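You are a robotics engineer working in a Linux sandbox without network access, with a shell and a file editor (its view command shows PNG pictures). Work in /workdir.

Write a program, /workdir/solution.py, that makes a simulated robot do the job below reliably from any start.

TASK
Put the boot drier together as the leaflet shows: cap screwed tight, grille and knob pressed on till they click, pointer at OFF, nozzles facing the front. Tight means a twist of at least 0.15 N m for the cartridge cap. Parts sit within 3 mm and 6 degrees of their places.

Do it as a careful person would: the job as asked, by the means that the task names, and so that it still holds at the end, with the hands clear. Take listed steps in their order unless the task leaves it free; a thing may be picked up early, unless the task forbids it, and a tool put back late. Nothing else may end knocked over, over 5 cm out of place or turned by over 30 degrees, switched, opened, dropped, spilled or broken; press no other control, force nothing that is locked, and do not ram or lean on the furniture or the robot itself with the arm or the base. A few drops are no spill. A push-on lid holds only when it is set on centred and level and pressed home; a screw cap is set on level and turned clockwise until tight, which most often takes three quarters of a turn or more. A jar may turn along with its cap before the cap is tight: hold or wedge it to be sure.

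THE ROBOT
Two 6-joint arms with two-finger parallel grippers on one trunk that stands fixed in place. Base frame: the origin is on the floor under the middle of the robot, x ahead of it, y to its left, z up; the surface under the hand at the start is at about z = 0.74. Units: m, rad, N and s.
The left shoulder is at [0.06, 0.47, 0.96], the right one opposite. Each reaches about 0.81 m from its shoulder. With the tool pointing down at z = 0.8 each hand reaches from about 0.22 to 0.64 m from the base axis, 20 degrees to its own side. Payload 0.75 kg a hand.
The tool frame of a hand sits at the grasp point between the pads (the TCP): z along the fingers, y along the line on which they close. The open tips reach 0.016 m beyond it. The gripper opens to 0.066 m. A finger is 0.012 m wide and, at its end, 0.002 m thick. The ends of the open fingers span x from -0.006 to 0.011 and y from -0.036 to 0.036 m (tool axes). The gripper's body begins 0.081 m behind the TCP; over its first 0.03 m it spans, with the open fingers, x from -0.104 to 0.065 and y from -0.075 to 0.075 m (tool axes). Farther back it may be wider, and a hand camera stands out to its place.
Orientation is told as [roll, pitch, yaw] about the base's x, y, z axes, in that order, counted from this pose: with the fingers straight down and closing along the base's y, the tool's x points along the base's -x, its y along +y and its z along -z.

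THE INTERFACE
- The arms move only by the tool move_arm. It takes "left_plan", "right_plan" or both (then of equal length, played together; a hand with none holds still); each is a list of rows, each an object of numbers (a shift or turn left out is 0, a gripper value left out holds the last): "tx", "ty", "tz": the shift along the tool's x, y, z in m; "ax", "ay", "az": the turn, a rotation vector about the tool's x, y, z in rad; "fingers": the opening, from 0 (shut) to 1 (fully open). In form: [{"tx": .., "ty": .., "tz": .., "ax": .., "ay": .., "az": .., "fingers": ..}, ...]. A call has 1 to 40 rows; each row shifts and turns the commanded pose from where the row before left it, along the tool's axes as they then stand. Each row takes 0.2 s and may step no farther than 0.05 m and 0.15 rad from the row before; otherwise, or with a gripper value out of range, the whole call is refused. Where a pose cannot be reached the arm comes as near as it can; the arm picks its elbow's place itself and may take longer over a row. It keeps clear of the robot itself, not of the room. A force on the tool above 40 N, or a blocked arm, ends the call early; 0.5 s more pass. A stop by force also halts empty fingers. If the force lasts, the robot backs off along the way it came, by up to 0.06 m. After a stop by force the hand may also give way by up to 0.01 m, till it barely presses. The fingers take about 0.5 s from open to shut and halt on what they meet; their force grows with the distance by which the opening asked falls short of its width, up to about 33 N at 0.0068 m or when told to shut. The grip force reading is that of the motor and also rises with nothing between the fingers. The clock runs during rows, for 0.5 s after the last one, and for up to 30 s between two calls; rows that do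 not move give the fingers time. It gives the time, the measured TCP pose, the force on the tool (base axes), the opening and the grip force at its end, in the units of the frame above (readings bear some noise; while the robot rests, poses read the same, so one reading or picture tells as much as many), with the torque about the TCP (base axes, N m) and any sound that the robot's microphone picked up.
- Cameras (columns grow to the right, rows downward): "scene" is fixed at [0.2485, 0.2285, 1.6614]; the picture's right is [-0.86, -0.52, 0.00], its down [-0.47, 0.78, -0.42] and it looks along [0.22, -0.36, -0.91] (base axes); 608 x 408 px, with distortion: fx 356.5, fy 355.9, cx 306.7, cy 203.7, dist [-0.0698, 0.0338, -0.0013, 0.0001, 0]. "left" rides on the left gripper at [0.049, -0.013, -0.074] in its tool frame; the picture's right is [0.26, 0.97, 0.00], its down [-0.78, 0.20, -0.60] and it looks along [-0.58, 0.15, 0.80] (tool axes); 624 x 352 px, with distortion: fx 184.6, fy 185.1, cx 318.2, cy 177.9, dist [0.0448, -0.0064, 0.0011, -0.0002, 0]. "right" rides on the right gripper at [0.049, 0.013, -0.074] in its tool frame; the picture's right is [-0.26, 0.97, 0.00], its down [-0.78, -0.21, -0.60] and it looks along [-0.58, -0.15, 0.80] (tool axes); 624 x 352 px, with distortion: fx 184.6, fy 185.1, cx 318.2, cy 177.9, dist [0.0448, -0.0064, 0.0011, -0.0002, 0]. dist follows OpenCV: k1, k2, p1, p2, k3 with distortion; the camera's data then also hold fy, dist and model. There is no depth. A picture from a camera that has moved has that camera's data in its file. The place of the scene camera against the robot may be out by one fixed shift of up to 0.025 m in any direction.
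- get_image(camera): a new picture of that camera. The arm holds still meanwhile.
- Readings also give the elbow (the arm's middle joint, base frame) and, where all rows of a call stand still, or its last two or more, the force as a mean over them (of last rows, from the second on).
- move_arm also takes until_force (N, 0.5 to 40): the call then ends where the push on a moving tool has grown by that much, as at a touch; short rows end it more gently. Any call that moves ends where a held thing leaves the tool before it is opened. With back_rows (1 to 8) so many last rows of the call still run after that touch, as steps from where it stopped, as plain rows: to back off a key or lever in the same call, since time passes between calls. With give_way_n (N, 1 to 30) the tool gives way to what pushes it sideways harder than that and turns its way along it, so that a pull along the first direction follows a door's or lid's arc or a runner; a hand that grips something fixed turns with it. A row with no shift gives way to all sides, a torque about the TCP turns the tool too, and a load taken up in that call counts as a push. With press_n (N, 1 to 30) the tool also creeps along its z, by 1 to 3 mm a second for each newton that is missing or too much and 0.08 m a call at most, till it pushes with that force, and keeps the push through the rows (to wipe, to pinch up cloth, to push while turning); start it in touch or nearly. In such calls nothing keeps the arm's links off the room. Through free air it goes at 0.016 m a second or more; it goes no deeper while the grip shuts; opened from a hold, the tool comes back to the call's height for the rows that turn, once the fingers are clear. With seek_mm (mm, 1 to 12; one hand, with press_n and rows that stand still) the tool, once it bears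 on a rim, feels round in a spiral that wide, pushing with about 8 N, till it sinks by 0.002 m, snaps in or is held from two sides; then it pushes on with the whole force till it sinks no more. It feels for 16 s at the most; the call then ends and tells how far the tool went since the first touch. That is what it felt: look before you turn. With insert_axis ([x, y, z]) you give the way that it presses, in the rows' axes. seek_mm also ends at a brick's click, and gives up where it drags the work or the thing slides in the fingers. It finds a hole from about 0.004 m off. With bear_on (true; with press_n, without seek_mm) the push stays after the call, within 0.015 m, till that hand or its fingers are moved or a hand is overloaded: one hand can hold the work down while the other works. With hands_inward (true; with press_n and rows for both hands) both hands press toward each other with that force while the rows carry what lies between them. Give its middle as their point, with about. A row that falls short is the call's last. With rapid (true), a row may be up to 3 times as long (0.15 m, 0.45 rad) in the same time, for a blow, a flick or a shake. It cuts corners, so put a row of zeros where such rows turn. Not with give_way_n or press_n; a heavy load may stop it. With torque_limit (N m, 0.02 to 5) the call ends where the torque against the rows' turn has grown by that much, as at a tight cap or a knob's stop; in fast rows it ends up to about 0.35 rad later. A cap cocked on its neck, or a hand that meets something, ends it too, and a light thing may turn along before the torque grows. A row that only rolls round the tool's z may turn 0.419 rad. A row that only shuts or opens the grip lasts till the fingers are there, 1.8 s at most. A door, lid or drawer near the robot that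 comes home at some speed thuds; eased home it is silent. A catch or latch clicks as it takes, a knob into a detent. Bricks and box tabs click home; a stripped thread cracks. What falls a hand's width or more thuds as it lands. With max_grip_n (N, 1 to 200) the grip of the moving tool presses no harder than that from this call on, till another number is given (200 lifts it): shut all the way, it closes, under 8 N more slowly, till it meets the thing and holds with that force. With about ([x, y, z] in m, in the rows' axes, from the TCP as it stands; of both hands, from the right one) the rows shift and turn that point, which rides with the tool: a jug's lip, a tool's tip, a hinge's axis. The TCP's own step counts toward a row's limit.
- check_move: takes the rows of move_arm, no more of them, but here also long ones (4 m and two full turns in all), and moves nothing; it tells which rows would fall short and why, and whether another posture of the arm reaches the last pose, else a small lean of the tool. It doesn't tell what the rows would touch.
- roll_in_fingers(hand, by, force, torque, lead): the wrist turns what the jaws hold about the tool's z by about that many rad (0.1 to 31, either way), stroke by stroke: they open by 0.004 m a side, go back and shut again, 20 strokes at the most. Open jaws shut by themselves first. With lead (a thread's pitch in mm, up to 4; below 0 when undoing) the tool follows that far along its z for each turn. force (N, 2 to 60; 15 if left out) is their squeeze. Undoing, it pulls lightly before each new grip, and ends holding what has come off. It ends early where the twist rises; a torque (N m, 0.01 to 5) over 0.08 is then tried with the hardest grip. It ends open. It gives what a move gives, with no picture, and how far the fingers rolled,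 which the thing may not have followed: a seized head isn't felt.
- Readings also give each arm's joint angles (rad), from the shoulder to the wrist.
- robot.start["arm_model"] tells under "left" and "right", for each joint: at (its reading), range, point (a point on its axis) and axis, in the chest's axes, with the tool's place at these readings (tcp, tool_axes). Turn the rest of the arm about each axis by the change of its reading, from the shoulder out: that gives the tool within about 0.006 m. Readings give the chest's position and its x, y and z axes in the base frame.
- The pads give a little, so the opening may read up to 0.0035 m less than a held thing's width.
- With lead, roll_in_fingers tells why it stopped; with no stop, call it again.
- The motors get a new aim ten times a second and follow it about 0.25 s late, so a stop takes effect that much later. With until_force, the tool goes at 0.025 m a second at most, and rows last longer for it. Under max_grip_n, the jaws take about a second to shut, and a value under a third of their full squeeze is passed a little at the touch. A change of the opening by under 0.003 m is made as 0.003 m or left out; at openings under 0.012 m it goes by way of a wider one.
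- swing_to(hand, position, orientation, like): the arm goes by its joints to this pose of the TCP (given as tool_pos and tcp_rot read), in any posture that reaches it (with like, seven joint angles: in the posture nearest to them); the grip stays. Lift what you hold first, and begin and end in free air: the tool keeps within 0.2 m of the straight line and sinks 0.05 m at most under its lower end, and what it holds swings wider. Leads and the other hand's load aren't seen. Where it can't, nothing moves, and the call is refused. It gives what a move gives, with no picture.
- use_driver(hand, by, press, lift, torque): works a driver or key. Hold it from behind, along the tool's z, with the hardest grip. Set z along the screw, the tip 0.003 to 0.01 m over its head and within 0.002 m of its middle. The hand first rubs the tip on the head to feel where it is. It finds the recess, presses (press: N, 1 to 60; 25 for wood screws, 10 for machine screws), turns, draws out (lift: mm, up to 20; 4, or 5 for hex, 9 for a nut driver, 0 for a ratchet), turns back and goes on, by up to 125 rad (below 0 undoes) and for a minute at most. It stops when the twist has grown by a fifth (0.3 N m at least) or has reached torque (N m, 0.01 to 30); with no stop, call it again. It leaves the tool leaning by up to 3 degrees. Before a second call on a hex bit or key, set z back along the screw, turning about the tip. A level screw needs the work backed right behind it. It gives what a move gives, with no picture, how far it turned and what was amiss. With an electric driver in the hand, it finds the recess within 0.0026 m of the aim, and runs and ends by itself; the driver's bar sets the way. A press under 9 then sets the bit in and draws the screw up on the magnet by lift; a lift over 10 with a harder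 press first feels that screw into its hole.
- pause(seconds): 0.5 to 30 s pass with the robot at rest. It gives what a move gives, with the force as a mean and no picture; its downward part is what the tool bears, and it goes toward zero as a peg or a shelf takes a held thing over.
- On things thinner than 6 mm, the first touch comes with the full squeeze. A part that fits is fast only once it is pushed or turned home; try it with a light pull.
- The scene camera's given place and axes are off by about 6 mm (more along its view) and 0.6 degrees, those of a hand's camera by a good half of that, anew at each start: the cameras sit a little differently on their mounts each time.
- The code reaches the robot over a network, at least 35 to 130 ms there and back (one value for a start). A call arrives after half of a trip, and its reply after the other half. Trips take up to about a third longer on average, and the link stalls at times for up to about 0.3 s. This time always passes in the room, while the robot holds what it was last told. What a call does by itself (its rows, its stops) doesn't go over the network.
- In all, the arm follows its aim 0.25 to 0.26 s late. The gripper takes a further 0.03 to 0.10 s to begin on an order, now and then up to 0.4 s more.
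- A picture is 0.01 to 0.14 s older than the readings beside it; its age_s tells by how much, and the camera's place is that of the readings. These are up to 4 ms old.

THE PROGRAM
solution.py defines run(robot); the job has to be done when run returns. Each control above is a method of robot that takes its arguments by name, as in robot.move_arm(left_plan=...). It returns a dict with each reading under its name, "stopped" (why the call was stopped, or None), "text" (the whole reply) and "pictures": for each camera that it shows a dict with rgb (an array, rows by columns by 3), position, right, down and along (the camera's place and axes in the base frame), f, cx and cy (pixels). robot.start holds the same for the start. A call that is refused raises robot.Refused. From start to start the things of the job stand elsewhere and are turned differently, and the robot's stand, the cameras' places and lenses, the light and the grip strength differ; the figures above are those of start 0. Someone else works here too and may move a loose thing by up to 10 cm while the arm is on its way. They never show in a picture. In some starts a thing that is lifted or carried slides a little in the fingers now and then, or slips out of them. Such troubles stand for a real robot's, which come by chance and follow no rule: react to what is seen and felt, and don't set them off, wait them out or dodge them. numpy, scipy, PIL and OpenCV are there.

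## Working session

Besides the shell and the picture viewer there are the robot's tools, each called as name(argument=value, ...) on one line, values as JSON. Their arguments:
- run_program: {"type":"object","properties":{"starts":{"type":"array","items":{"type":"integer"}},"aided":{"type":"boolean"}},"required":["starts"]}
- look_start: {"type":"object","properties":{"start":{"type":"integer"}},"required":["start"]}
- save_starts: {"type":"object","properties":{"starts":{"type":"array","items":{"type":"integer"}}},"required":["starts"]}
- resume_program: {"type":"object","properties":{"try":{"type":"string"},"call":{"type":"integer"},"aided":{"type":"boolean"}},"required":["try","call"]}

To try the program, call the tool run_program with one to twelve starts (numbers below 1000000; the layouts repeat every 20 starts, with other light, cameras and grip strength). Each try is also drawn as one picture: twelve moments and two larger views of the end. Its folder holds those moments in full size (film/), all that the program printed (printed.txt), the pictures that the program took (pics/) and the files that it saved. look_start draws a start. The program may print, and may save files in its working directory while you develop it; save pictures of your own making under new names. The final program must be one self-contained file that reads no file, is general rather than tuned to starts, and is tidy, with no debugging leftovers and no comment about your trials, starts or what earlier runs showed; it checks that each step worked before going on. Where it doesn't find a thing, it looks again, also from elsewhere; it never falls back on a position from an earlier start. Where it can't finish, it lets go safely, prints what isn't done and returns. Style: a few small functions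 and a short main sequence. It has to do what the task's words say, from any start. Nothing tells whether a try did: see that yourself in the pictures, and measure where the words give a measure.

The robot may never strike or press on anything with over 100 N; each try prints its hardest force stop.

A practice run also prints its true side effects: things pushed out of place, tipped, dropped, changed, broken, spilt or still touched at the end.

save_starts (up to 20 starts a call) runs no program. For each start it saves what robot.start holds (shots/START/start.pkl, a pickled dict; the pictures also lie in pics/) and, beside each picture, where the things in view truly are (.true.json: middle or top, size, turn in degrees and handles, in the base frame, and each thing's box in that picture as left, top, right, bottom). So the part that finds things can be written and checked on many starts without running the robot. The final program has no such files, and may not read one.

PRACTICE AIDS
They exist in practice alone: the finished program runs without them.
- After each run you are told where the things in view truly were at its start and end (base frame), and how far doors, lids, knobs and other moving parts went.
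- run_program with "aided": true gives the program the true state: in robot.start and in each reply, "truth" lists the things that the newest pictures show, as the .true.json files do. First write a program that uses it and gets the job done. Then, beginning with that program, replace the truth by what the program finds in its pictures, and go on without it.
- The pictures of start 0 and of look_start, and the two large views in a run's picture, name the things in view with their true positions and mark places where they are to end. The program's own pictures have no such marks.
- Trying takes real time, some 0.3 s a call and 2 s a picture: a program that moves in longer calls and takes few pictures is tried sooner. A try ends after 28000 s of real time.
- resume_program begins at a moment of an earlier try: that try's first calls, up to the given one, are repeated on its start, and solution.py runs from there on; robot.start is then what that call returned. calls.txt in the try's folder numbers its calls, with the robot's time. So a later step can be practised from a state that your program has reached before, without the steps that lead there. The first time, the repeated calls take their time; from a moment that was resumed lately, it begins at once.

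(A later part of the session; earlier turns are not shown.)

```bash
cd /workdir; cat src/i_job*
```

```text
# ---------------------------------------------------------------- getting about and looking

def travel(arm, scene, q):
    """Takes the hand, and what it holds, to the posture q by a clear way."""
    load = apply(arm.held, arm.part.corners) if arm.part else NO_POINTS
    path = route(arm, arm.q, q, scene.blocks(arm.part), arm.opening, load)
    insist(arm, arm.follow(path) if path else "there is no clear way")


def insist(arm, stopped):
    """Makes sure that a move went through and that the hand still holds its part."""
    if arm.part and arm.opening < max(arm.grip.width - 5 * MM, 1.5 * MM):
        part, arm.part = arm.part, None
        part.pose = arm.tool() @ arm.held
        part.lose()
        raise Trouble("the " + part.name + " is not in the fingers")
    if stopped:
        raise Trouble("the " + arm.hand + " hand stopped: " + stopped)


def resting(arm):
    return np.array([-0.25 * arm.side, -0.55, 1.75, 0, 1.85, -0.25 * arm.side])


def make_way(arms, scene, busy=None):
    for arm in arms:
        if arm is not busy and np.abs(arm.q - resting(arm)).max() > 0.15:
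            travel(arm, scene, resting(arm))


def look_at(arms, scene, point, yaw):
    """A view of a point of the bench from about that direction; None if no hand gets there."""
    blocks = scene.blocks()
    for height, turn, lean, arm in itertools.product((0.17, 0.22, 0.28), (0, 30, -30, 55, -55), (0, 15, -15, 30),
                                                     sorted(arms, key=lambda arm: arm.side * point[0])):
        q = arm.joints(facing(*point[:2], yaw + turn, lean, height))
        if strain(q) < 1 and min(room(arm, q, blocks, WIDE)) > 25 * MM and route(arm, arm.q, q, blocks, arm.opening):
            try:
                make_way(arms, scene, arm)
                travel(arm, scene, q)
                arm.jaws(WIDE)
                return arm.look()
            except Trouble as trouble:
                print("Looking from elsewhere:", trouble)
                return None


def search(arms, scene, views):
    """Looks for the parts whose place is not known: where they were last, then all over the bench."""
    last = [part.lost_at * [1, 1, 0] for part in scene.lost()]
    everywhere = lattice(span(0.22, 0.22), (-0.11, 0.11), [0])
    for point in last + sorted(everywhere, key=lambda point: sum(norm(point - at) for at in last)):
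        if all(part.pose is not None for part in scene.parts):
            return
        new = [view for view in (look_at(arms, scene, point, yaw) for yaw in (0, 80, -80)) if view]
        views = views[-12:] + new
        [SEARCH(view, arms, scene) for view in new]  #D
        if new:
            find_missing(views, scene)


def survey(arms, scene):
    """Calibrates both arms and finds the leaflet and the parts."""
    views = []
    for arm in arms:
        arm.follow([resting(arm)])
    for arm in arms:
        views += tour(arm)
        arm.follow([resting(arm)])
    front = np.mean([apply(arm.mount @ inv(arm.shoulder), [0.165, 0, BENCH]) for arm in arms], 0)
    scene.stand = flat(*front[:2], np.arctan2(*(arms[1].mount - arms[0].mount)[1::-1, 3]))
    scene.leaflet = find_leaflet(views, scene)
    find_missing(views, scene)
    search(arms, scene, views)
    scene.mark_area()


def pointed(view, part, T):
    """The part's pose T; for the knob, fitted anew from where its pale pointer shows, if that is elsewhere."""
    if part.shape is not KNOB or not upright(T):
        return T
    poses = [T @ flat(0, 0, turn) for turn in np.arange(0, 360, 2) * DEG]
    points = np.array([apply(turned, POINTER) for turned in poses])
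    seen = view.sees(points.reshape(-1, 3)).reshape(len(poses), -1).all(1)
    pale = -view.lookup(view.hue().sum(2), points).mean(1)
    best = np.where(seen, pale, -np.inf).argmax()
    LOG('   pointer %d by %.2f over %.2f seen %d %.2f' % (best * 2, pale[best] - pale[0], pale[best] - np.median(pale), seen[0], seen.mean()))  #D
    if seen[0] and pale[best] > max(pale[0] + 0.1, np.median(pale) + 0.5):
        return Fit(view, KNOB, poses[best], [0.3 * MM] * 3 + [0.005, 0.005, 0.1], reaches=(3, 2, 2)).pose
    return T


def sight_part(view, scene, part, reach):
    """Corrects the part's pose by a close view; it is lost if the view doesn't show it there."""
    screens, middle = scene.screens(part), pose(np.r_[part.middle(part.pose)[:2], part.pose[2, 3]])
    turns = span(0 if part.turns == ROUND and upright(part.pose) else 8 * DEG, 4 * DEG)
    guesses = likely_poses([view], part.shape, [middle @ flat(0, 0, turn) @ inv(middle) @ part.pose for turn in turns],
                           lattice(span(reach, MM), span(reach, MM), [0]), screens, blur=1.2)
    tilt = 0.005 if upright(part.pose) and not on_drier(part.pose) else 0.03
    fit = best_fit(view, part.shape, guesses, [0.01, 0.01, MM, tilt, tilt, 0.2 if len(turns) > 1 else 1e-3], screens,
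                   pivot=inv(part.pose) @ middle)
    LOG('   sight %.2f %d' % (fit.score, fit.count), fm(inv(part.pose) @ fit.pose), pic=(view, part, fit.pose, 'sight'))  #D
    if fit.count > 25:
        if fit.score < 0.45:
            part.lose()
            raise Trouble("the " + part.name + " is no longer where it was")
        before, part.pose = part.pose, pointed(view, part, fit.pose)
        if abs(yaw_of(inv(before) @ part.pose)) > 25 * DEG:
            raise Trouble("the " + part.name + " points another way")


def sight_load(view, arm):
    """Corrects where the part sits in the fingers."""
    shape, T, pinch = arm.part.shape, arm.tool() @ arm.held, arm.grip.pinch
    spin = 0.15 if shape is KNOB else 0.02
    fit = Fit(view, shape, T, [1.5 * MM, 2 * MM, MM, 0.015, 0.015, spin], pivot=pinch, reaches=(6, 4, 3, 2, 2))
    tipped = [T @ pinch @ pose(R=rot(1, angle)) @ inv(pinch) for angle in span(20 * DEG, 5 * DEG)]
    slides = lattice(span(12 * MM, 1.5 * MM), [0], span(12 * MM, 1.5 * MM)) @ (T @ pinch)[:3, :3].T
    slid = best_fit(view, shape, likely_poses([view], shape, tipped, slides), [4 * MM, MM, 4 * MM, 0.02, 0.1, spin],
                    pivot=pinch)
    LOG('   held %.2f %d' % (fit.score, fit.count), fm(inv(T @ pinch) @ fit.pose @ pinch), 'slid %.2f %d' % (slid.score, slid.count), fm(inv(T @ pinch) @ slid.pose @ pinch), '!SLID' * (slid.score > fit.score + 0.06), pic=(view, arm.part, fit.pose, 'held'))  #D
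    arm.held = inv(arm.tool()) @ pointed(view, arm.part, (slid if slid.score > fit.score + 0.06 else fit).pose)


def sight_drier(view, scene, part, T):
    """The drier's pose by a close view, most exact at the place of the part, which is now at T."""
    about, shape = pose(part.place[:3, 3] + UP * part.depth), scene.assembly()
    screens = np.concatenate([apply(T, part.shape.triangles), scene.screens(part, fitted=False)])
    guesses = likely_poses([view], shape, [scene.drier], lattice(*[span(4 * MM, MM)] * 3), screens, blur=1.0)
    fit = best_fit(view, shape, [scene.drier] + guesses, [2 * MM] * 3 + [0.008] * 3, screens, pivot=about)
    LOG('   drier %.2f %d' % (fit.score, fit.count), fm(inv(scene.drier @ about) @ fit.pose @ about))  #D
    if fit.score < 0.5 and fit.count > 60:
        guesses = [scene.drier @ flat(0, 0, yaw) for yaw in span(12 * DEG, 2 * DEG)]
        likely = likely_poses([view], shape, guesses, lattice(span(0.1, 3 * MM), span(0.1, 3 * MM), [0]), screens)
        moved = best_fit(view, shape, likely, [0.01, 0.01, 2 * MM, 0.008, 0.008, 0.1], screens, pivot=about)
        LOG('   !drier moved? %.2f %d' % (moved.score, moved.count), fm(inv(scene.drier) @ moved.pose))  #D
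        if moved.score > fit.score + 0.15:
            fit = moved
            scene.move_drier(flat(*fit.pose[:2, 3], yaw_of(fit.pose)))
    return fit.pose


def offset_from_place(view, scene, part, place):
    """Finds a part near a place on the drier; gives its shifts and turns from that place."""
    home = sight_drier(view, scene, part, part.pose) @ place
    screens, shifts = scene.screens(part), lattice(*[span(6 * MM, 1.5 * MM)] * 2, span(part.depth + 2 * MM, 2 * MM))
    spin = 0.1 if part.turns < ROUND else 1e-3
    fit = Fit(view, part.shape, home, [MM] * 3 + [0.015, 0.015, spin], screens)
    other = best_fit(view, part.shape, likely_poses([view], part.shape, [home], shifts, screens) + [home],
                     [4 * MM] * 3 + [0.1, 0.1, spin], screens, reaches=(6, 4, 3, 2, 2))
    LOG('   after %.2f %d' % (fit.score, fit.count), fm(inv(home) @ fit.pose), 'other %.2f %d' % (other.score, other.count), fm(inv(home) @ other.pose), pic=(view, part, fit.pose, 'after'))  #D
    fit = other if other.score > fit.score + 0.1 else fit
    part.pose = pointed(view, part, fit.pose)
    return untwist(inv(home) @ part.pose) if fit.score > 0.45 and fit.count > 30 else np.full(6, np.inf)


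def in_place(arm, scene, part, high=0.0, turn=5 * DEG):
    """Whether the part is in its place, or that high above it; in doubt it looks again from farther off."""
    proud = (7 if part.shape is CARTRIDGE else 2.5) * MM  # only the cartridge's end shows, a poor gauge of height
    for again in (False, True):
        if again:
            arm.line(backed(arm.tool(), 25 * MM))
        off = offset_from_place(arm.look(), scene, part, raised(part.place, high))
        if norm(off[:2]) < 3 * MM and off[2] < proud and norm(off[3:5]) < 4.5 * DEG and abs(off[5]) < turn:
            return True
    return False


# ---------------------------------------------------------------- handling a part

def take(arm, scene, part, grip):
    """Closes in on the part in short steps, looking before each, then grips and lifts it."""
    arm.jaws(grip.open)
    travel(arm, scene, arm.joints(backed(part.pose @ grip.pose)))
    for gap, reach in ((52, 12), (34, 4), (16, 4), (0, 4)):
        sight_part(arm.look(), scene, part, reach * MM)
        T = backed(part.pose @ grip.pose, gap * MM)
        insist(arm, arm.line(T) if gap else arm.settle(T, backed(T, 10 * MM), (2.5 * MM, 2 * MM), TIP))
        LOG('   at', gap, arm.miss(T) * 1000)  #D
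    if norm(arm.miss(T, TIP)) > 6 * MM:
        raise Trouble("the hand doesn't get to the " + part.name)
    arm.jaws(0)
    LOG('   shut %.1f of %.1f' % (arm.opening / MM, grip.width / MM))  #D
    if not arm.holds(grip):
        arm.jaws(grip.open)
        part.lose()
        raise Trouble("the fingers missed the " + part.name)
    pinch = apply(inv(part.pose @ grip.pinch), apply(arm.tool(), TIP))
    centred = pose((part.pose @ grip.pinch)[:3, 1] * pinch[1]) @ part.pose
    arm.part, arm.grip, arm.held = part, grip, inv(arm.tool()) @ centred
    insist(arm, arm.line(raised(arm.tool(), 20 * MM + part.depth * on_drier(part.pose))))


def draw_back(arm):
    """Opens the fingers a little and draws them back."""
    arm.jaws(arm.grip.width + 12 * MM)
    arm.line(backed(arm.tool()))


def let_go(arm):
    arm.part.pose, arm.part = arm.tool() @ arm.held, None
    draw_back(arm)


def height(arm, seat):
    """How far the part's foot is above where it would be with the tool at seat."""
    return arm.miss(seat, arm.held[:3, 3])[2]


def lower(arm, seat):
    """Lowers the part till it bears on something."""
    if height(arm, seat) > 7 * MM:
        arm.line(raised(seat, 4 * MM), 4 * MM, touching=True)
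    arm.push(4, 4)
    LOG('   lower %.1f' % (height(arm, seat) / MM), arm.reply[arm.hand + '_wrist_force'])  #D
    insist(arm, None)


def set_down(arm, scene, goal):
    """Stands the part on the bench."""
    part = arm.part
    travel(arm, scene, arm.joints(raised(goal, 25 * MM) @ inv(arm.held)))
    sight_load(arm.look(), arm)
    T = goal @ inv(arm.held)
    insist(arm, arm.settle(raised(T, 7 * MM), raised(T, 17 * MM), (4 * MM, 3 * MM)))
    lower(arm, T)
    let_go(arm)
    part.pose = flat(*part.pose[:2, 3], yaw_of(part.pose @ inv(goal)), goal[2, 3]) @ pose(R=goal[:3, :3])
    sight_part(arm.look(), scene, part, 12 * MM)


def sight_seat(arm, scene):
    """The tool's pose with the held part home in its place, by a new look at both."""
    view, part = arm.look(), arm.part
    sight_load(view, arm)
    return sight_drier(view, scene, part, arm.tool() @ arm.held) @ part.place @ inv(arm.held)


def found_way_in(arm, scene, rim):
    """Lowers the part past the rim of its place, feeling round for the way; tells whether it got in."""
    arm.line(raised(rim, -6 * MM), 3 * MM, touching=True, until_force=22)
    LOG('   dip', arm.miss(rim, arm.held[:3, 3]) * 1000, arm.reply[arm.hand + '_wrist_force'])  #D
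    caught = height(arm, rim) > -2.5 * MM
    if caught:
        arm.push(8, seek_mm=4)
        LOG('   seek', arm.miss(rim, arm.held[:3, 3]) * 1000)  #D
    insist(arm, None)
    if caught and height(arm, rim) < -2.5 * MM:  # it may only have tipped on the rim
        off = untwist(inv(sight_seat(arm, scene) @ arm.held) @ arm.tool() @ arm.held)
        LOG('   seen in', fm(twist(off)))  #D
        return norm(off[:2]) < (2.5 if arm.part.fastening else 4.5) * MM and norm(off[3:5]) < 10 * DEG
    return height(arm, rim) < -2.5 * MM


def insert(arm, scene):
    """Brings the part over its place and feels it in; gives the tool's pose with the part home."""
    part = arm.part
    clear = part.depth + (23 if part.fastening == "screw" else 11) * MM
    travel(arm, scene, arm.joints(raised(scene.drier @ part.place, clear + 14 * MM) @ inv(arm.held)))
    seat = sight_seat(arm, scene)
    for _ in range(4):
        insist(arm, arm.line(raised(seat, clear)))
        seat = sight_seat(arm, scene)
        seat = BIAS(arm, seat)  #D
        rim = raised(seat, part.depth)
        insist(arm, arm.settle(raised(rim, 3 * MM), raised(rim, 12 * MM), (0.8 * MM, 4 * MM), arm.held[:3, 3]))
        if found_way_in(arm, scene, rim):
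            if not part.fastening:
                lower(arm, seat)
            if part.fastening or height(arm, seat) < part.depth / 2:
                return seat
    raise Trouble("the " + part.name + " doesn't go in")


# ---------------------------------------------------------------- fastening

TWIST = 0.25  # N m; the cap is tight from 0.15 on


def press(arm, forces):
    """Presses down harder each time till something clicks."""
    for force in forces:
        if not arm.clicked:
            arm.push(force, 6)
            LOG('   press', force, arm.tool()[:3, 3] * 1000, arm.reply[arm.hand + '_wrist_force'], arm.clicked)  #D
    arm.push(2)


def straighten(arm, scene):
    """Turns the held part, loose in its place, till it points the right way."""
    for _ in range(3):
        home, now = sight_seat(arm, scene) @ arm.held, arm.tool() @ arm.held
        askew = yaw_of(inv(home) @ now)
        LOG('   askew %.1f' % (askew / DEG), fm(inv(home) @ now))  #D
        if abs(askew) < 1.5 * DEG or arm.clicked:
            return
        arm.nudge(now @ flat(0, 0, -askew) @ inv(arm.held))


def press_on_top(arms, scene, part):
    """Presses the loose part with shut fingertips on its middle; gives the arm that did it."""
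    arm, grip = Planner(arms, scene, part).pressing()
    LOG('   on top', arm.hand, grip.desc)  #D
    make_way(arms, scene, arm)
    travel(arm, scene, arm.joints(backed(part.pose @ grip.pose, 50 * MM)))
    if not in_place(arm, scene, part, high=2 * MM, turn=(2 if part.turns == 1 else 4) * DEG):
        raise Trouble("the " + part.name + " doesn't sit right for pressing")
    T, arm.clicked = part.pose @ grip.pose, False
    arm.jaws(0)
    insist(arm, arm.settle(T, raised(T, 10 * MM), (1.2 * MM, 3 * MM), TIP))
    LOG('   from', arm.tool()[:3, 3] * 1000)  #D
    press(arm, (14, 22, 30))
    if not arm.clicked:
        arm.line(raised(arm.tool(), -16 * MM), 3 * MM, touching=True)
        LOG('   shove', arm.tool()[:3, 3] * 1000, arm.reply[arm.hand + '_wrist_force'], arm.clicked)  #D
    arm.line(backed(T))
    arm.jaws(WIDE)
    return arm


def click_home(arms, arm, scene):
    """Presses the part on till it clicks: in the grip as hard as that holds, then from above."""
    part = arm.part
    for forces in ([6], [12]) if part.shape is KNOB else ([14, 22, 30],):
        if not arm.clicked:
            straighten(arm, scene)
            press(arm, forces)
    let_go(arm)
    if not arm.clicked:
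        part.pose = scene.drier @ part.place
        arm = press_on_top(arms, scene, part)
    if not arm.clicked:
        in_place(arm, scene, part)
        raise Trouble("the " + part.name + " doesn't click")
    return arm


def stroke(arm, scene, part, angle):
    """Takes a new hold on the cap, looking for it if the last hold failed, and turns it clockwise."""
    for _ in range(3):
        if not arm.holds(arm.grip):
            draw_back(arm)
            part.pose = sight_drier(arm.look(), scene, part, part.pose) @ part.place
        start = part.pose @ flat(0, 0, angle / 2) @ arm.grip.pose
        arm.jaws(arm.grip.width + 14 * MM)
        arm.follow([arm.joints(raised(start, 10 * MM))])
        arm.settle(start, raised(start, 10 * MM), (1.5 * MM, 3.5 * MM))
        arm.jaws(0)
        if arm.holds(arm.grip):
            return arm.roll(angle, TWIST if angle > 0 else 4 * TWIST)
    raise Trouble("the fingers don't get hold of the " + part.name)


def screw_tight(arm, scene, seat):
    """Turns the cap till it stands up to the twist in two holds; a cap that doesn't get down is undone."""
    part, arm.part = arm.part, None
    part.pose, part.amiss = seat @ arm.held, True
    turned, stops = arm.roll(STROKE / 2, TWIST) if seat[2, 2] < -np.cos(2.5 * DEG) else (0, 0)
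    for _ in range(9):
        if stops < 2:
            turn, stopped = stroke(arm, scene, part, 0.4 if stops else STROKE)
            turned, stops = turned + turn, (stops + 1) * stopped
    draw_back(arm)
    if not (in_place(arm, scene, part) and stops == 2):
        for _ in range(min(int(turned / STROKE) + 2, 5)):
            stroke(arm, scene, part, -STROKE)
        draw_back(arm)
        in_place(arm, scene, part)
        part.amiss = False
        raise Trouble("the " + part.name + " doesn't screw down")
    part.amiss = False


def fit_part(arms, arm, scene):
    """Puts the held part in its place, fastens it, and checks it."""
    part, arm.clicked, arm.thud = arm.part, False, False
    seat = insert(arm, scene)
    if part.fastening == "screw":
        screw_tight(arm, scene, seat)
    elif part.fastening == "click":
        part.amiss = not in_place(click_home(arms, arm, scene), scene, part, turn=6 * DEG)
    else:
        let_go(arm)
        if arm.thud:
            part.lose()
        if arm.thud or not in_place(arm, scene, part):
            raise Trouble("the " + part.name + " is not in its place")
    part.pose, part.fitted = scene.drier @ part.place, True


# ---------------------------------------------------------------- the job

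def put_aside(arm, scene):
    """Stands the held part on a free place of the bench."""
    insist(arm, arm.line(raised(arm.tool(), arm.part.depth + 20 * MM)))
    planner, here = Planner([arm], scene, arm.part), arm.tool() @ arm.held
    for spot in planner.free_poses():
        cost, goal = planner.leaving(arm, arm.grip, spot)
        if cost < 3 and planner.passable(arm, arm.grip, raised(here, -20 * MM), goal):
            return set_down(arm, scene, goal)


def free_hand(arm, scene):
    """Puts down what the hand holds, and draws it back from what it is near."""
    if arm.part:
        with contextlib.suppress(Trouble):
            put_aside(arm, scene)
    if arm.part:
        arm.push(4)
        let_go(arm)
    if min(room(arm, arm.q, scene.blocks(), arm.opening)) < 20 * MM:
        arm.jaws(arm.opening + 6 * MM)
        arm.line(backed(arm.tool(), 50 * MM))
    if scene.lost() and min(room(arm, arm.q, scene.blocks(), arm.opening)) < -20 * MM:  # where a lost part may be
        way_up = route(arm, arm.q, lifted(arm.q, 0.1), scene.blocks(*scene.lost()), arm.opening)
        if way_up:
            arm.follow(way_up)


def carry_out(arms, scene, carry, twins):
    """Takes a part, and fits it or stands it on the bench."""
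    arm, part, attempt = carry.arm, carry.part, carry.part.pose @ carry.grip.pose
    LOG(part.name, arm.hand, carry.grip.desc, 'cost %.1f' % carry.cost, 'to', np.r_[carry.goal[:3, 3] * 1000, yaw_of(carry.goal) / DEG])  #D
    part.failed.append((arm.hand, attempt))
    unsure = not upright(part.pose) and part.shape is not DUCT  # a small part's way up is easily mistaken
    make_way(arms, scene, arm)
    take(arm, scene, part, carry.grip)
    if on_drier(carry.goal):
        twin = min(twins, key=lambda twin: norm(apply(scene.drier, twin.place[:3, 3]) - carry.goal[:3, 3]))
        twin.place, part.place = part.place, inv(scene.drier) @ carry.goal
        fit_part(arms, arm, scene)
    else:
        set_down(arm, scene, carry.goal)
    part.failed.pop()
    if unsure:
        part.lose()


def assemble(arms, scene, name):
    """Fits the parts of that name; after a mishap it frees the hands, looks for what is lost, and goes on."""
    for _ in range(12):
        parts = [part for part in scene.parts if part.name == name and not (part.fitted or part.amiss)]
        if not parts:
            return
        if any(part.pose is None for part in parts):
            search(arms, scene, [])
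        if any(part.pose is None for part in parts):
            raise Trouble("the " + name + " is not to be found")
        SNAP(arms, scene)  #D
        carry = next_carry(arms, scene, parts)
        if not carry.arm:
            scene.mark_area()
            carry = next_carry(arms, scene, parts)
        if not carry.arm:
            raise Trouble("there is no way to get the " + name + " to its place")
        try:
            carry_out(arms, scene, carry, parts)
        except Trouble as trouble:
            print("Trying again:", trouble)
            SNAP(arms, scene)  #D
            for arm in arms:
                free_hand(arm, scene)
            search(arms, scene, [])
    raise Trouble("the " + name + " could not be fitted")


def withdraw(arm, scene):
    """Leaves the hand empty and clear of everything."""
    for _ in range(3):
        with contextlib.suppress(Trouble):
            free_hand(arm, scene)
            return make_way([arm], scene)


def run(robot):
    robot = Spy(robot)  #D
    arms, scene = [Arm(robot, hand) for hand in ("left", "right")], Scene()
    try:
        survey(arms, scene)
        for name in dict.fromkeys(part.name for part in scene.parts):
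            assemble(arms, scene, name)
    except (Trouble, ValueError) as trouble:  # ValueError: a fit without a solution
        print("Stopped:", trouble)
        LOG(__import__('traceback').format_exc())  #D
    finally:  #D
        DUMP(arms, scene)  #D
    for arm in arms:
        withdraw(arm, scene)
    undone = [part.name for part in scene.parts if not part.fitted or part.amiss]
    print("Not done: " + ", ".join(undone) if undone else "The boot drier is put together.")
```

```bash
cd /workdir; cat src/g_plan*
```

```text
# ---------------------------------------------------------------- planning

TIP = np.array([2.0, 0, 13]) * MM  # where the fingers pinch, in the tool frame
LEANS = np.array([0, 8, -8, 15, -15, 22, -22, 28, -28, 35, -35, 42, 50]) * DEG  # positive: the camera's side is low
REACH = 0.582  # of the wrist from the shoulder, on the way
STANDOFF = 70 * MM
STROKE = 180 * DEG  # of the wrist, in screwing
STAND = np.array([0.187, 0.842])  # x and z within which the robot keeps its hands off its own stand
NO_POINTS = np.zeros((0, 3))


def cloud(*cuts, layers=12):
    """Points on a solid that is given by its cuts (z, x0, x1, y0, y1), in layers so many mm apart."""
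    points = []
    for a, b in zip(cuts, cuts[1:]):
        for z, x0, x1, y0, y1 in np.linspace(a, b, int(abs(b[0] - a[0]) / layers) + 2):
            layer = lattice(*(np.linspace(u, v, int((v - u) / 12) + 2) for u, v in ((x0, x1), (y0, y1))), [z])
            points.append(layer[np.isin(layer[:, 0], (x0, x1)) | np.isin(layer[:, 1], (y0, y1)) | (z == cuts[0][0])])
    return np.concatenate(points) * MM


FINGER = np.concatenate([cloud((16.7, -2.5, 7, 0, 3), (-28, -19, 22, 4.5, 21), layers=4),
                         cloud((-28, -19, 22, 4.5, 21), (-42, -24, 27, 5.5, 25), (-53, -27, 27, 7, 26),
                               (-77, -20, 17, 7, 28))])
BODY = np.concatenate([
    cloud((-77, -26, 13, -75, 75), (-106, -26, 13, -75, 75)),
    cloud((-94, -92, -80, -22, 22), (-118, -104, -26, -22, 22), (-140, -80, -60, -22, 22)),
    cloud((-71, 48, 58, -24, 24), (-84, 14, 66, -24, 24), (-96, 14, 58, -24, 24)),
    cloud((-115, -28, 22, -20, 20), (-150, -32, 32, -32, 32), (-215, -36, 36, -36, 36))])


def gaps(points, blocks):
    """Each point's distance to the nearest of the boxes."""
    frames, halves = blocks
    middle = points.mean(0)
    near = norm(np.maximum(np.abs(frames[:, :3] @ np.r_[middle, 1]) - halves, 0)) < norm(points - middle).max() + 0.04
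    beyond = np.abs(frames[near, :3, :3] @ points.T + frames[near, :3, 3:]) - halves[near, :, None]
    distance = np.sqrt((np.maximum(beyond, 0) ** 2).sum(1)) + np.minimum(beyond.max(1), 0)
    return distance.min(0, initial=0.04)


def room(arm, q, blocks, opening, load=NO_POINTS):
    """How far the hand with its forearm, and the fingers with their load, are from the boxes."""
    T, finger = arm.tool(q), FINGER + [0, opening / 2, 0]
    fingers = np.concatenate([finger, finger * [1, -1, 1]])
    forearm = np.linspace(apply(T, -UP * HAND), apply(arm.mount, elbow_at(q)), 10)
    stand = (apply(arm.shoulder @ forward(q), np.concatenate([fingers, BODY]))[:, ::2] - STAND).max(1).min()
    return (min(gaps(apply(T, BODY), blocks).min(), gaps(forearm, (blocks[0], blocks[1] + 0.035)).min()),
            min(gaps(apply(T, np.concatenate([fingers, load])), blocks).min(), stand))


def strain(q):
    """How awkward a posture is."""
    if q[2] < 0.6 or q[4] < 0.35 or abs(q[3]) > 1.4 or (q < LIMITS[0] + 0.08).any() or (q > LIMITS[1] - 0.08).any():
        return np.inf
    return 0.6 * max(0.0, (0.95 - q[2]) / 0.35) ** 2 + max(0.0, 0.8 - q[4]) + 0.3 * max(0.0, abs(q[5]) - 2)


def on_drier(T):
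    return upright(T) and T[2, 3] > TOP / 4


def backed(T, distance=STANDOFF):
    return T @ pose(-UP * distance)


def lifted(q, rise):
    """The posture with the hand higher, drawn in as far as the arm's reach needs."""
    T = forward(q)
    wrist = T[:3, 3] - HAND * T[:3, 2]
    z = min(wrist[2] + rise, 0.45)
    reach = np.clip(norm(wrist) - 0.1 * rise, REACH, REACH + 0.01)
    share = min(1.0, np.sqrt(reach ** 2 - z ** 2) / norm(wrist[:2]))
    return inverse(pose(np.r_[wrist[:2] * share, z] - wrist) @ T)


def route(arm, start, end, blocks, opening, load=NO_POINTS):
    """A path between two postures that keeps clear of the boxes, or None."""
    def corners(q):
        return apply(arm.tool(q), np.array([[0, 0, 0.015], [-0.1, 0, -0.1], [0.06, 0, -0.08]]))

    def clear(qa, qb):
        for q in between(qa, qb, 15 * MM, 0.1):
            needed = np.min([gap + 0.1 * norm(corners(q) - at).max() for gap, at in ends], 0).clip(None, 20 * MM)
            if q[4] < 0.2 or (room(arm, q, blocks, opening, load) < needed).any():
                return False
        return True

    def vias(q):
        found = [(0, q)]
        for rise in (0.03, 0.06, 0.1, 0.15, 0.2, 0.25, 0.3):
            if clear(q, lifted(q, rise)):
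                found.append((rise, lifted(q, rise)))
        return found

    ends = [(np.minimum(gap, 0.5 * gap) - 3 * MM, corners(q)) for q in (start, end)
            for gap in [np.array(room(arm, q, blocks, opening, load))]]
    if clear(start, end):
        return [end]
    pairs = sorted(itertools.product(vias(start), vias(end)), key=lambda pair: pair[0][0] + pair[1][0])
    for (_, up), (_, down) in pairs:
        if clear(up, down):
            return [up, down, end]
    for (_, up), (_, down) in pairs[::-1][:8]:
        middle = (up + down) / 2 * [1, 0, 0, 0, 0, 1] + [0, -0.4, 1.6, 0, 1.9, 0]
        if clear(up, middle) and clear(middle, down):
            return [up, middle, down, end]


class Grip:
    """A way to hold a part that rests so and is to rest so after: the tool's pose in its frame, and the opening."""

    def __init__(self, angle, width, place, cost, lean, spare, rest=np.eye(4), after=np.eye(4)):
        aside, ahead, height = place
        self.width, self.lean, self.open = width, lean, min(width + spare, WIDE)
        self.pinch = flat(0, 0, angle * DEG) @ pose((aside, ahead, height + 4 * MM * np.sin(abs(lean)) * rest[2, 2]))
        self.pose = self.pinch @ pose(R=rot(1, -lean) @ DOWN) @ pose(-TIP)
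        self.tilts = np.arccos(np.clip(-(rest @ self.pose)[2, 2], -1, 1)), abs(abs(lean) - np.arccos(after[2, 2]))
        lever = np.cross((rest @ self.pinch)[:3, 3], (rest @ self.pinch)[:3, 1])[2]
        self.cost = cost + np.square(self.tilts) @ [2.3, 1] + (lever / 0.03) ** 2 + 1.5 * (spare < 10 * MM)
        self.desc = 'angle %d w %.0f h %.0f aside %.0f ahead %.0f lean %.0f open %.0f' % (angle, width / MM, height / MM, aside / MM, ahead / MM, lean / DEG, self.open / MM)  #D


def level(T):
    """Whether a tool at T comes from above, with its jaws level."""
    return abs(T[2, 1]) < 0.2 and T[2, 2] < -0.4


def grips_for(part, rest, after):
    """All ways to hold the part that rests so and is to rest so after, the plainest first."""
    itself, leans = boxes(block(np.eye(4), part.size)), LEANS if upright(rest) else span(150 * DEG, 10 * DEG)
    grips = [Grip(angle + flip, width * MM, np.multiply(place, MM), cost, lean, spare * MM, rest, after)
             for angle, width, place, cost in part.grips for flip in (0, 180) for lean in leans for spare in (16, 8)]
    return sorted((grip for grip in grips if level(rest @ grip.pose) and max(grip.tilts) < 62 * DEG
                   and gaps(apply(grip.pose, BODY), itself).min() > 6 * MM), key=lambda grip: grip.cost)


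class Carry:
    """One move of a part: which arm, how it holds it, and the part's pose at the end."""

    def __init__(self, cost=np.inf, part=None, arm=None, grip=None, goal=None):
        self.cost, self.part, self.arm, self.grip, self.goal = cost, part, arm, grip, goal


class Planner:
    """Finds ways to move one part among the others, from where it is or from start, to rest as in after."""

    def __init__(self, arms, scene, part, *ignored, start=None, after=np.eye(4)):
        self.arms, self.scene, self.part, self.after = arms, scene, part, after
        self.start, self.blocks, self.known = part.pose if start is None else start, scene.blocks(part, *ignored), {}
        self.grips = grips_for(part, np.eye(4) if upright(self.start) else lying(part.shape, self.start[:3, :3]), after)

    def rate(self, arm, T, opening, rise, taking=False):
        """How awkward it is to leave the part with the tool at T, or to take it, which needs more room."""
        key = arm.hand, opening, rise, taking, np.rint(T * 1e5).astype(int).tobytes()
            poses = [backed(T, gap) for gap in np.linspace(0, STANDOFF, 5)] + [raised(T, rise)]
            postures = [arm.joints(P) for P in poses]
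            cost, tight = max(map(strain, postures)), 0
            for q in postures:
                if cost < np.inf:
                    body, fingers = np.array(room(arm, q, self.blocks, opening)) / MM
                    cost = cost if body > 5 and fingers > (-3 if taking else -1) else np.inf
                    tight = max(tight, 1 - body / 30, 2 - body / 10, taking * max(0.7 - fingers / 8, 1 - fingers / 3))
            self.known[key] = cost + 2 * tight ** 2

    def taking(self, arm, grip, start):
        T = start @ grip.pose
        failures = sum(hand == arm.hand and norm(untwist(inv(tried) @ T) * [5, 5, 5, 1, 1, 1]) < 0.12
                       for hand, tried in self.part.failed)
        return self.rate(arm, T, grip.open, 20 * MM, taking=True) + 2 * failures

    def leaving(self, arm, grip, goal):
        """The cost of the best of the turns at which the part looks the same, and its pose."""
        screwing = self.part.fastening == "screw" and on_drier(goal)
        if screwing and grip.lean:
            return np.inf, goal
        turns = ROUND if self.part.shape is KNOB and not upright(goal) else self.part.turns
        rated, opening, rise = [(np.inf, goal)], grip.width + 8 * MM, self.part.depth + 25 * MM
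        for T in (goal @ flat(0, 0, 2 * np.pi * k / turns) for k in range(turns)):
            if level(T @ grip.pose):
                rated.append((max(self.rate(arm, T @ flat(0, 0, turn) @ grip.pose, opening, rise)
                                  for turn in span(STROKE / 2 * screwing, STROKE / 4)), T))
        return min(rated, key=lambda pair: pair[0])

    def pressing(self):
        """The arm and the grip with which shut fingertips get over the part's middle most upright."""
        grips = [Grip(angle, 0, (0, 0, self.part.size[2] + 8 * MM), 0, lean, 0)
                 for angle in range(0, 360, 15) for lean in LEANS]
        return min(itertools.product(self.arms, grips), key=lambda pair: 3 * pair[1].cost + self.rate(
            pair[0], self.start @ pair[1].pose, WIDE, 30 * MM))

    def passable(self, arm, grip, start, goal):
        ends = (raised(start, 20 * MM), raised(goal, self.part.depth + 25 * MM))
        return route(arm, *(arm.joints(T @ grip.pose) for T in ends), self.blocks,
                     grip.width, apply(inv(grip.pose), self.part.corners))

    def direct(self, start, goal, most=np.inf, choices=None):
        """The best single carry from start to goal that costs less than most."""
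        best = Carry(most)
        for grip, arm in choices or itertools.product(self.grips, self.arms):
            cost = grip.cost + (self.taking(arm, grip, start) if grip.cost < best.cost else 0)
            if cost < best.cost:
                more, T = self.leaving(arm, grip, goal)
                if cost + more < best.cost and self.passable(arm, grip, start, T):
                    best = Carry(cost + more, self.part, arm, grip, T)
        return best if best.arm else Carry()

    def free_spots(self, shun=()):
        """Free places of the bench, the roomiest first, away from the points to shun."""
        points = lattice(span(0.28, 0.02), span(0.2, 0.02), [0.0])
        free = np.minimum(self.scene.elbow_room(points, self.part), -apply(inv(self.scene.leaflet), points)[:, 1])
        free[self.scene.behind_front(points) < 15 * MM] = 0
        for point in shun:
            free[norm(points[:, :2] - point) < 0.16] = 0
        for _ in range(12):
            spot = points[free.argmax()]
            free[norm(points - spot) < 0.05] = 0
            yield pose(spot)

    def free_poses(self, shun=()):
        """Poses in which the part fits on the free places."""
        yaws = np.arange(0, 360 / (self.part.turns if upright(self.after) else 1), 22.5) * DEG
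        for spot, yaw in itertools.product(self.free_spots(shun), yaws):
            T = spot @ flat(0, 0, yaw) @ self.after
            corners = apply(T, self.part.corners).clip((-1, -1, 20 * MM))
            if gaps(corners, self.blocks).min() > 12 * MM and self.scene.behind_front(corners).min() > -10 * MM:
                yield T

    def best_few(self, rate):
        """The cheapest pairs of a grip and an arm by that rating, with their costs; some for each arm."""
        few = []
        for arm in self.arms:
            rated = sorted(((grip.cost + rate(arm, grip), grip, arm) for grip in self.grips), key=lambda r: r[0])
            few += [r for r in rated[:16] if r[0] < np.inf]
        return sorted(few, key=lambda r: r[0])

    def pickups(self):
        return self.best_few(lambda arm, grip: self.taking(arm, grip, self.start))

    def ends(self, goal):
        """The best ways to take the part where it is, and to leave it at the goal."""
        return self.pickups(), self.best_few(lambda arm, grip: self.leaving(arm, grip, goal)[0])

    def asides(self, shun=()):
        """The carries to free places away from the points to shun, the best first."""
        firsts = [(grip, arm) for _, grip, arm in self.pickups()]
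        carries = [self.direct(self.start, T, np.inf, firsts) for T in self.free_poses(shun) if firsts]
        return sorted((carry for carry in carries if carry.arm), key=lambda carry: carry.cost)

    def stopover(self, goal, most=np.inf):
        """The first of two carries to the goal by way of a free place, if both cost less than most."""
        best = Carry(most)
        firsts, seconds = ([(grip, arm) for _, grip, arm in few] for few in self.ends(goal))
        for T in self.free_poses() if firsts and seconds else []:
            second = self.direct(T, goal, best.cost, seconds)
            first = self.direct(self.start, T, best.cost - second.cost, firsts) if second.arm else Carry()
            if first.arm:
                best = Carry(first.cost + second.cost, self.part, first.arm, first.grip, first.goal)
        return best if best.arm else Carry()


def cheapest(carries):
    return min(carries, key=lambda carry: carry.cost, default=Carry())


def making_room(arms, scene, part, place):
    """The best move for one of the loose parts that keep the hand from this part or from its place."""
    def cost_without(others):
        pairs = itertools.product(*Planner(arms, scene, part, *others).ends(place))
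        return min((a[0] + b[0] + 3 * (a[2] is not b[2]) for a, b in pairs), default=99)

    ends = np.array([part.pose[:2, 3], place[:2, 3]])
    near = [other for other in scene.loose(part) if norm(ends - other.pose[:2, 3]).min() < 0.15]
    least = cost_without(near)
    for other in list(near):
        if cost_without(set(near) - {other}) < least + 1:
            near.remove(other)
    return cheapest(carry for other in near for carry in Planner(arms, scene, other).asides(ends))


def righting(arms, scene, part):
    """The best move for a fallen part: a quarter turn up, else to a better start, else a neighbour out of the way."""
    def moves(start, rise):
        return [carry for rest in part.rests if abs(rest[2, 2] - round(start[2, 2]) - rise) < 0.125
                for carry in Planner(arms, scene, part, start=start, after=rest).asides()[:60]]

    for rise in (1, 0):
        for carry in moves(part.pose, rise):
            if upright(carry.goal) or moves(carry.goal, 1):
                return carry
    middle = part.middle(part.pose)[:2]
    near = [other for other in scene.loose(part) if upright(other.pose) and norm(other.pose[:2, 3] - middle) < 0.15]
    return cheapest(carry for other in near for carry in Planner(arms, scene, other).asides([middle]))


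def next_carry(arms, scene, parts):
    """The best next move for one of these like parts: to its place, to a better start, or making room."""
    for part in parts:
        if not upright(part.pose):
            return righting(arms, scene, part)
    places = [scene.drier @ part.place for part in parts]
    options = list(itertools.product([Planner(arms, scene, part) for part in parts], places))
    best = cheapest(planner.direct(planner.start, goal) for planner, goal in options)
    for planner, goal in options:
        if best.cost > 2.5:
            best = cheapest([best, planner.stopover(goal, best.cost - 0.5)])
    for part, place in zip(parts, places):
        if best.cost > 5:
            best = cheapest([best, making_room(arms, scene, part, place)])
    return best
```

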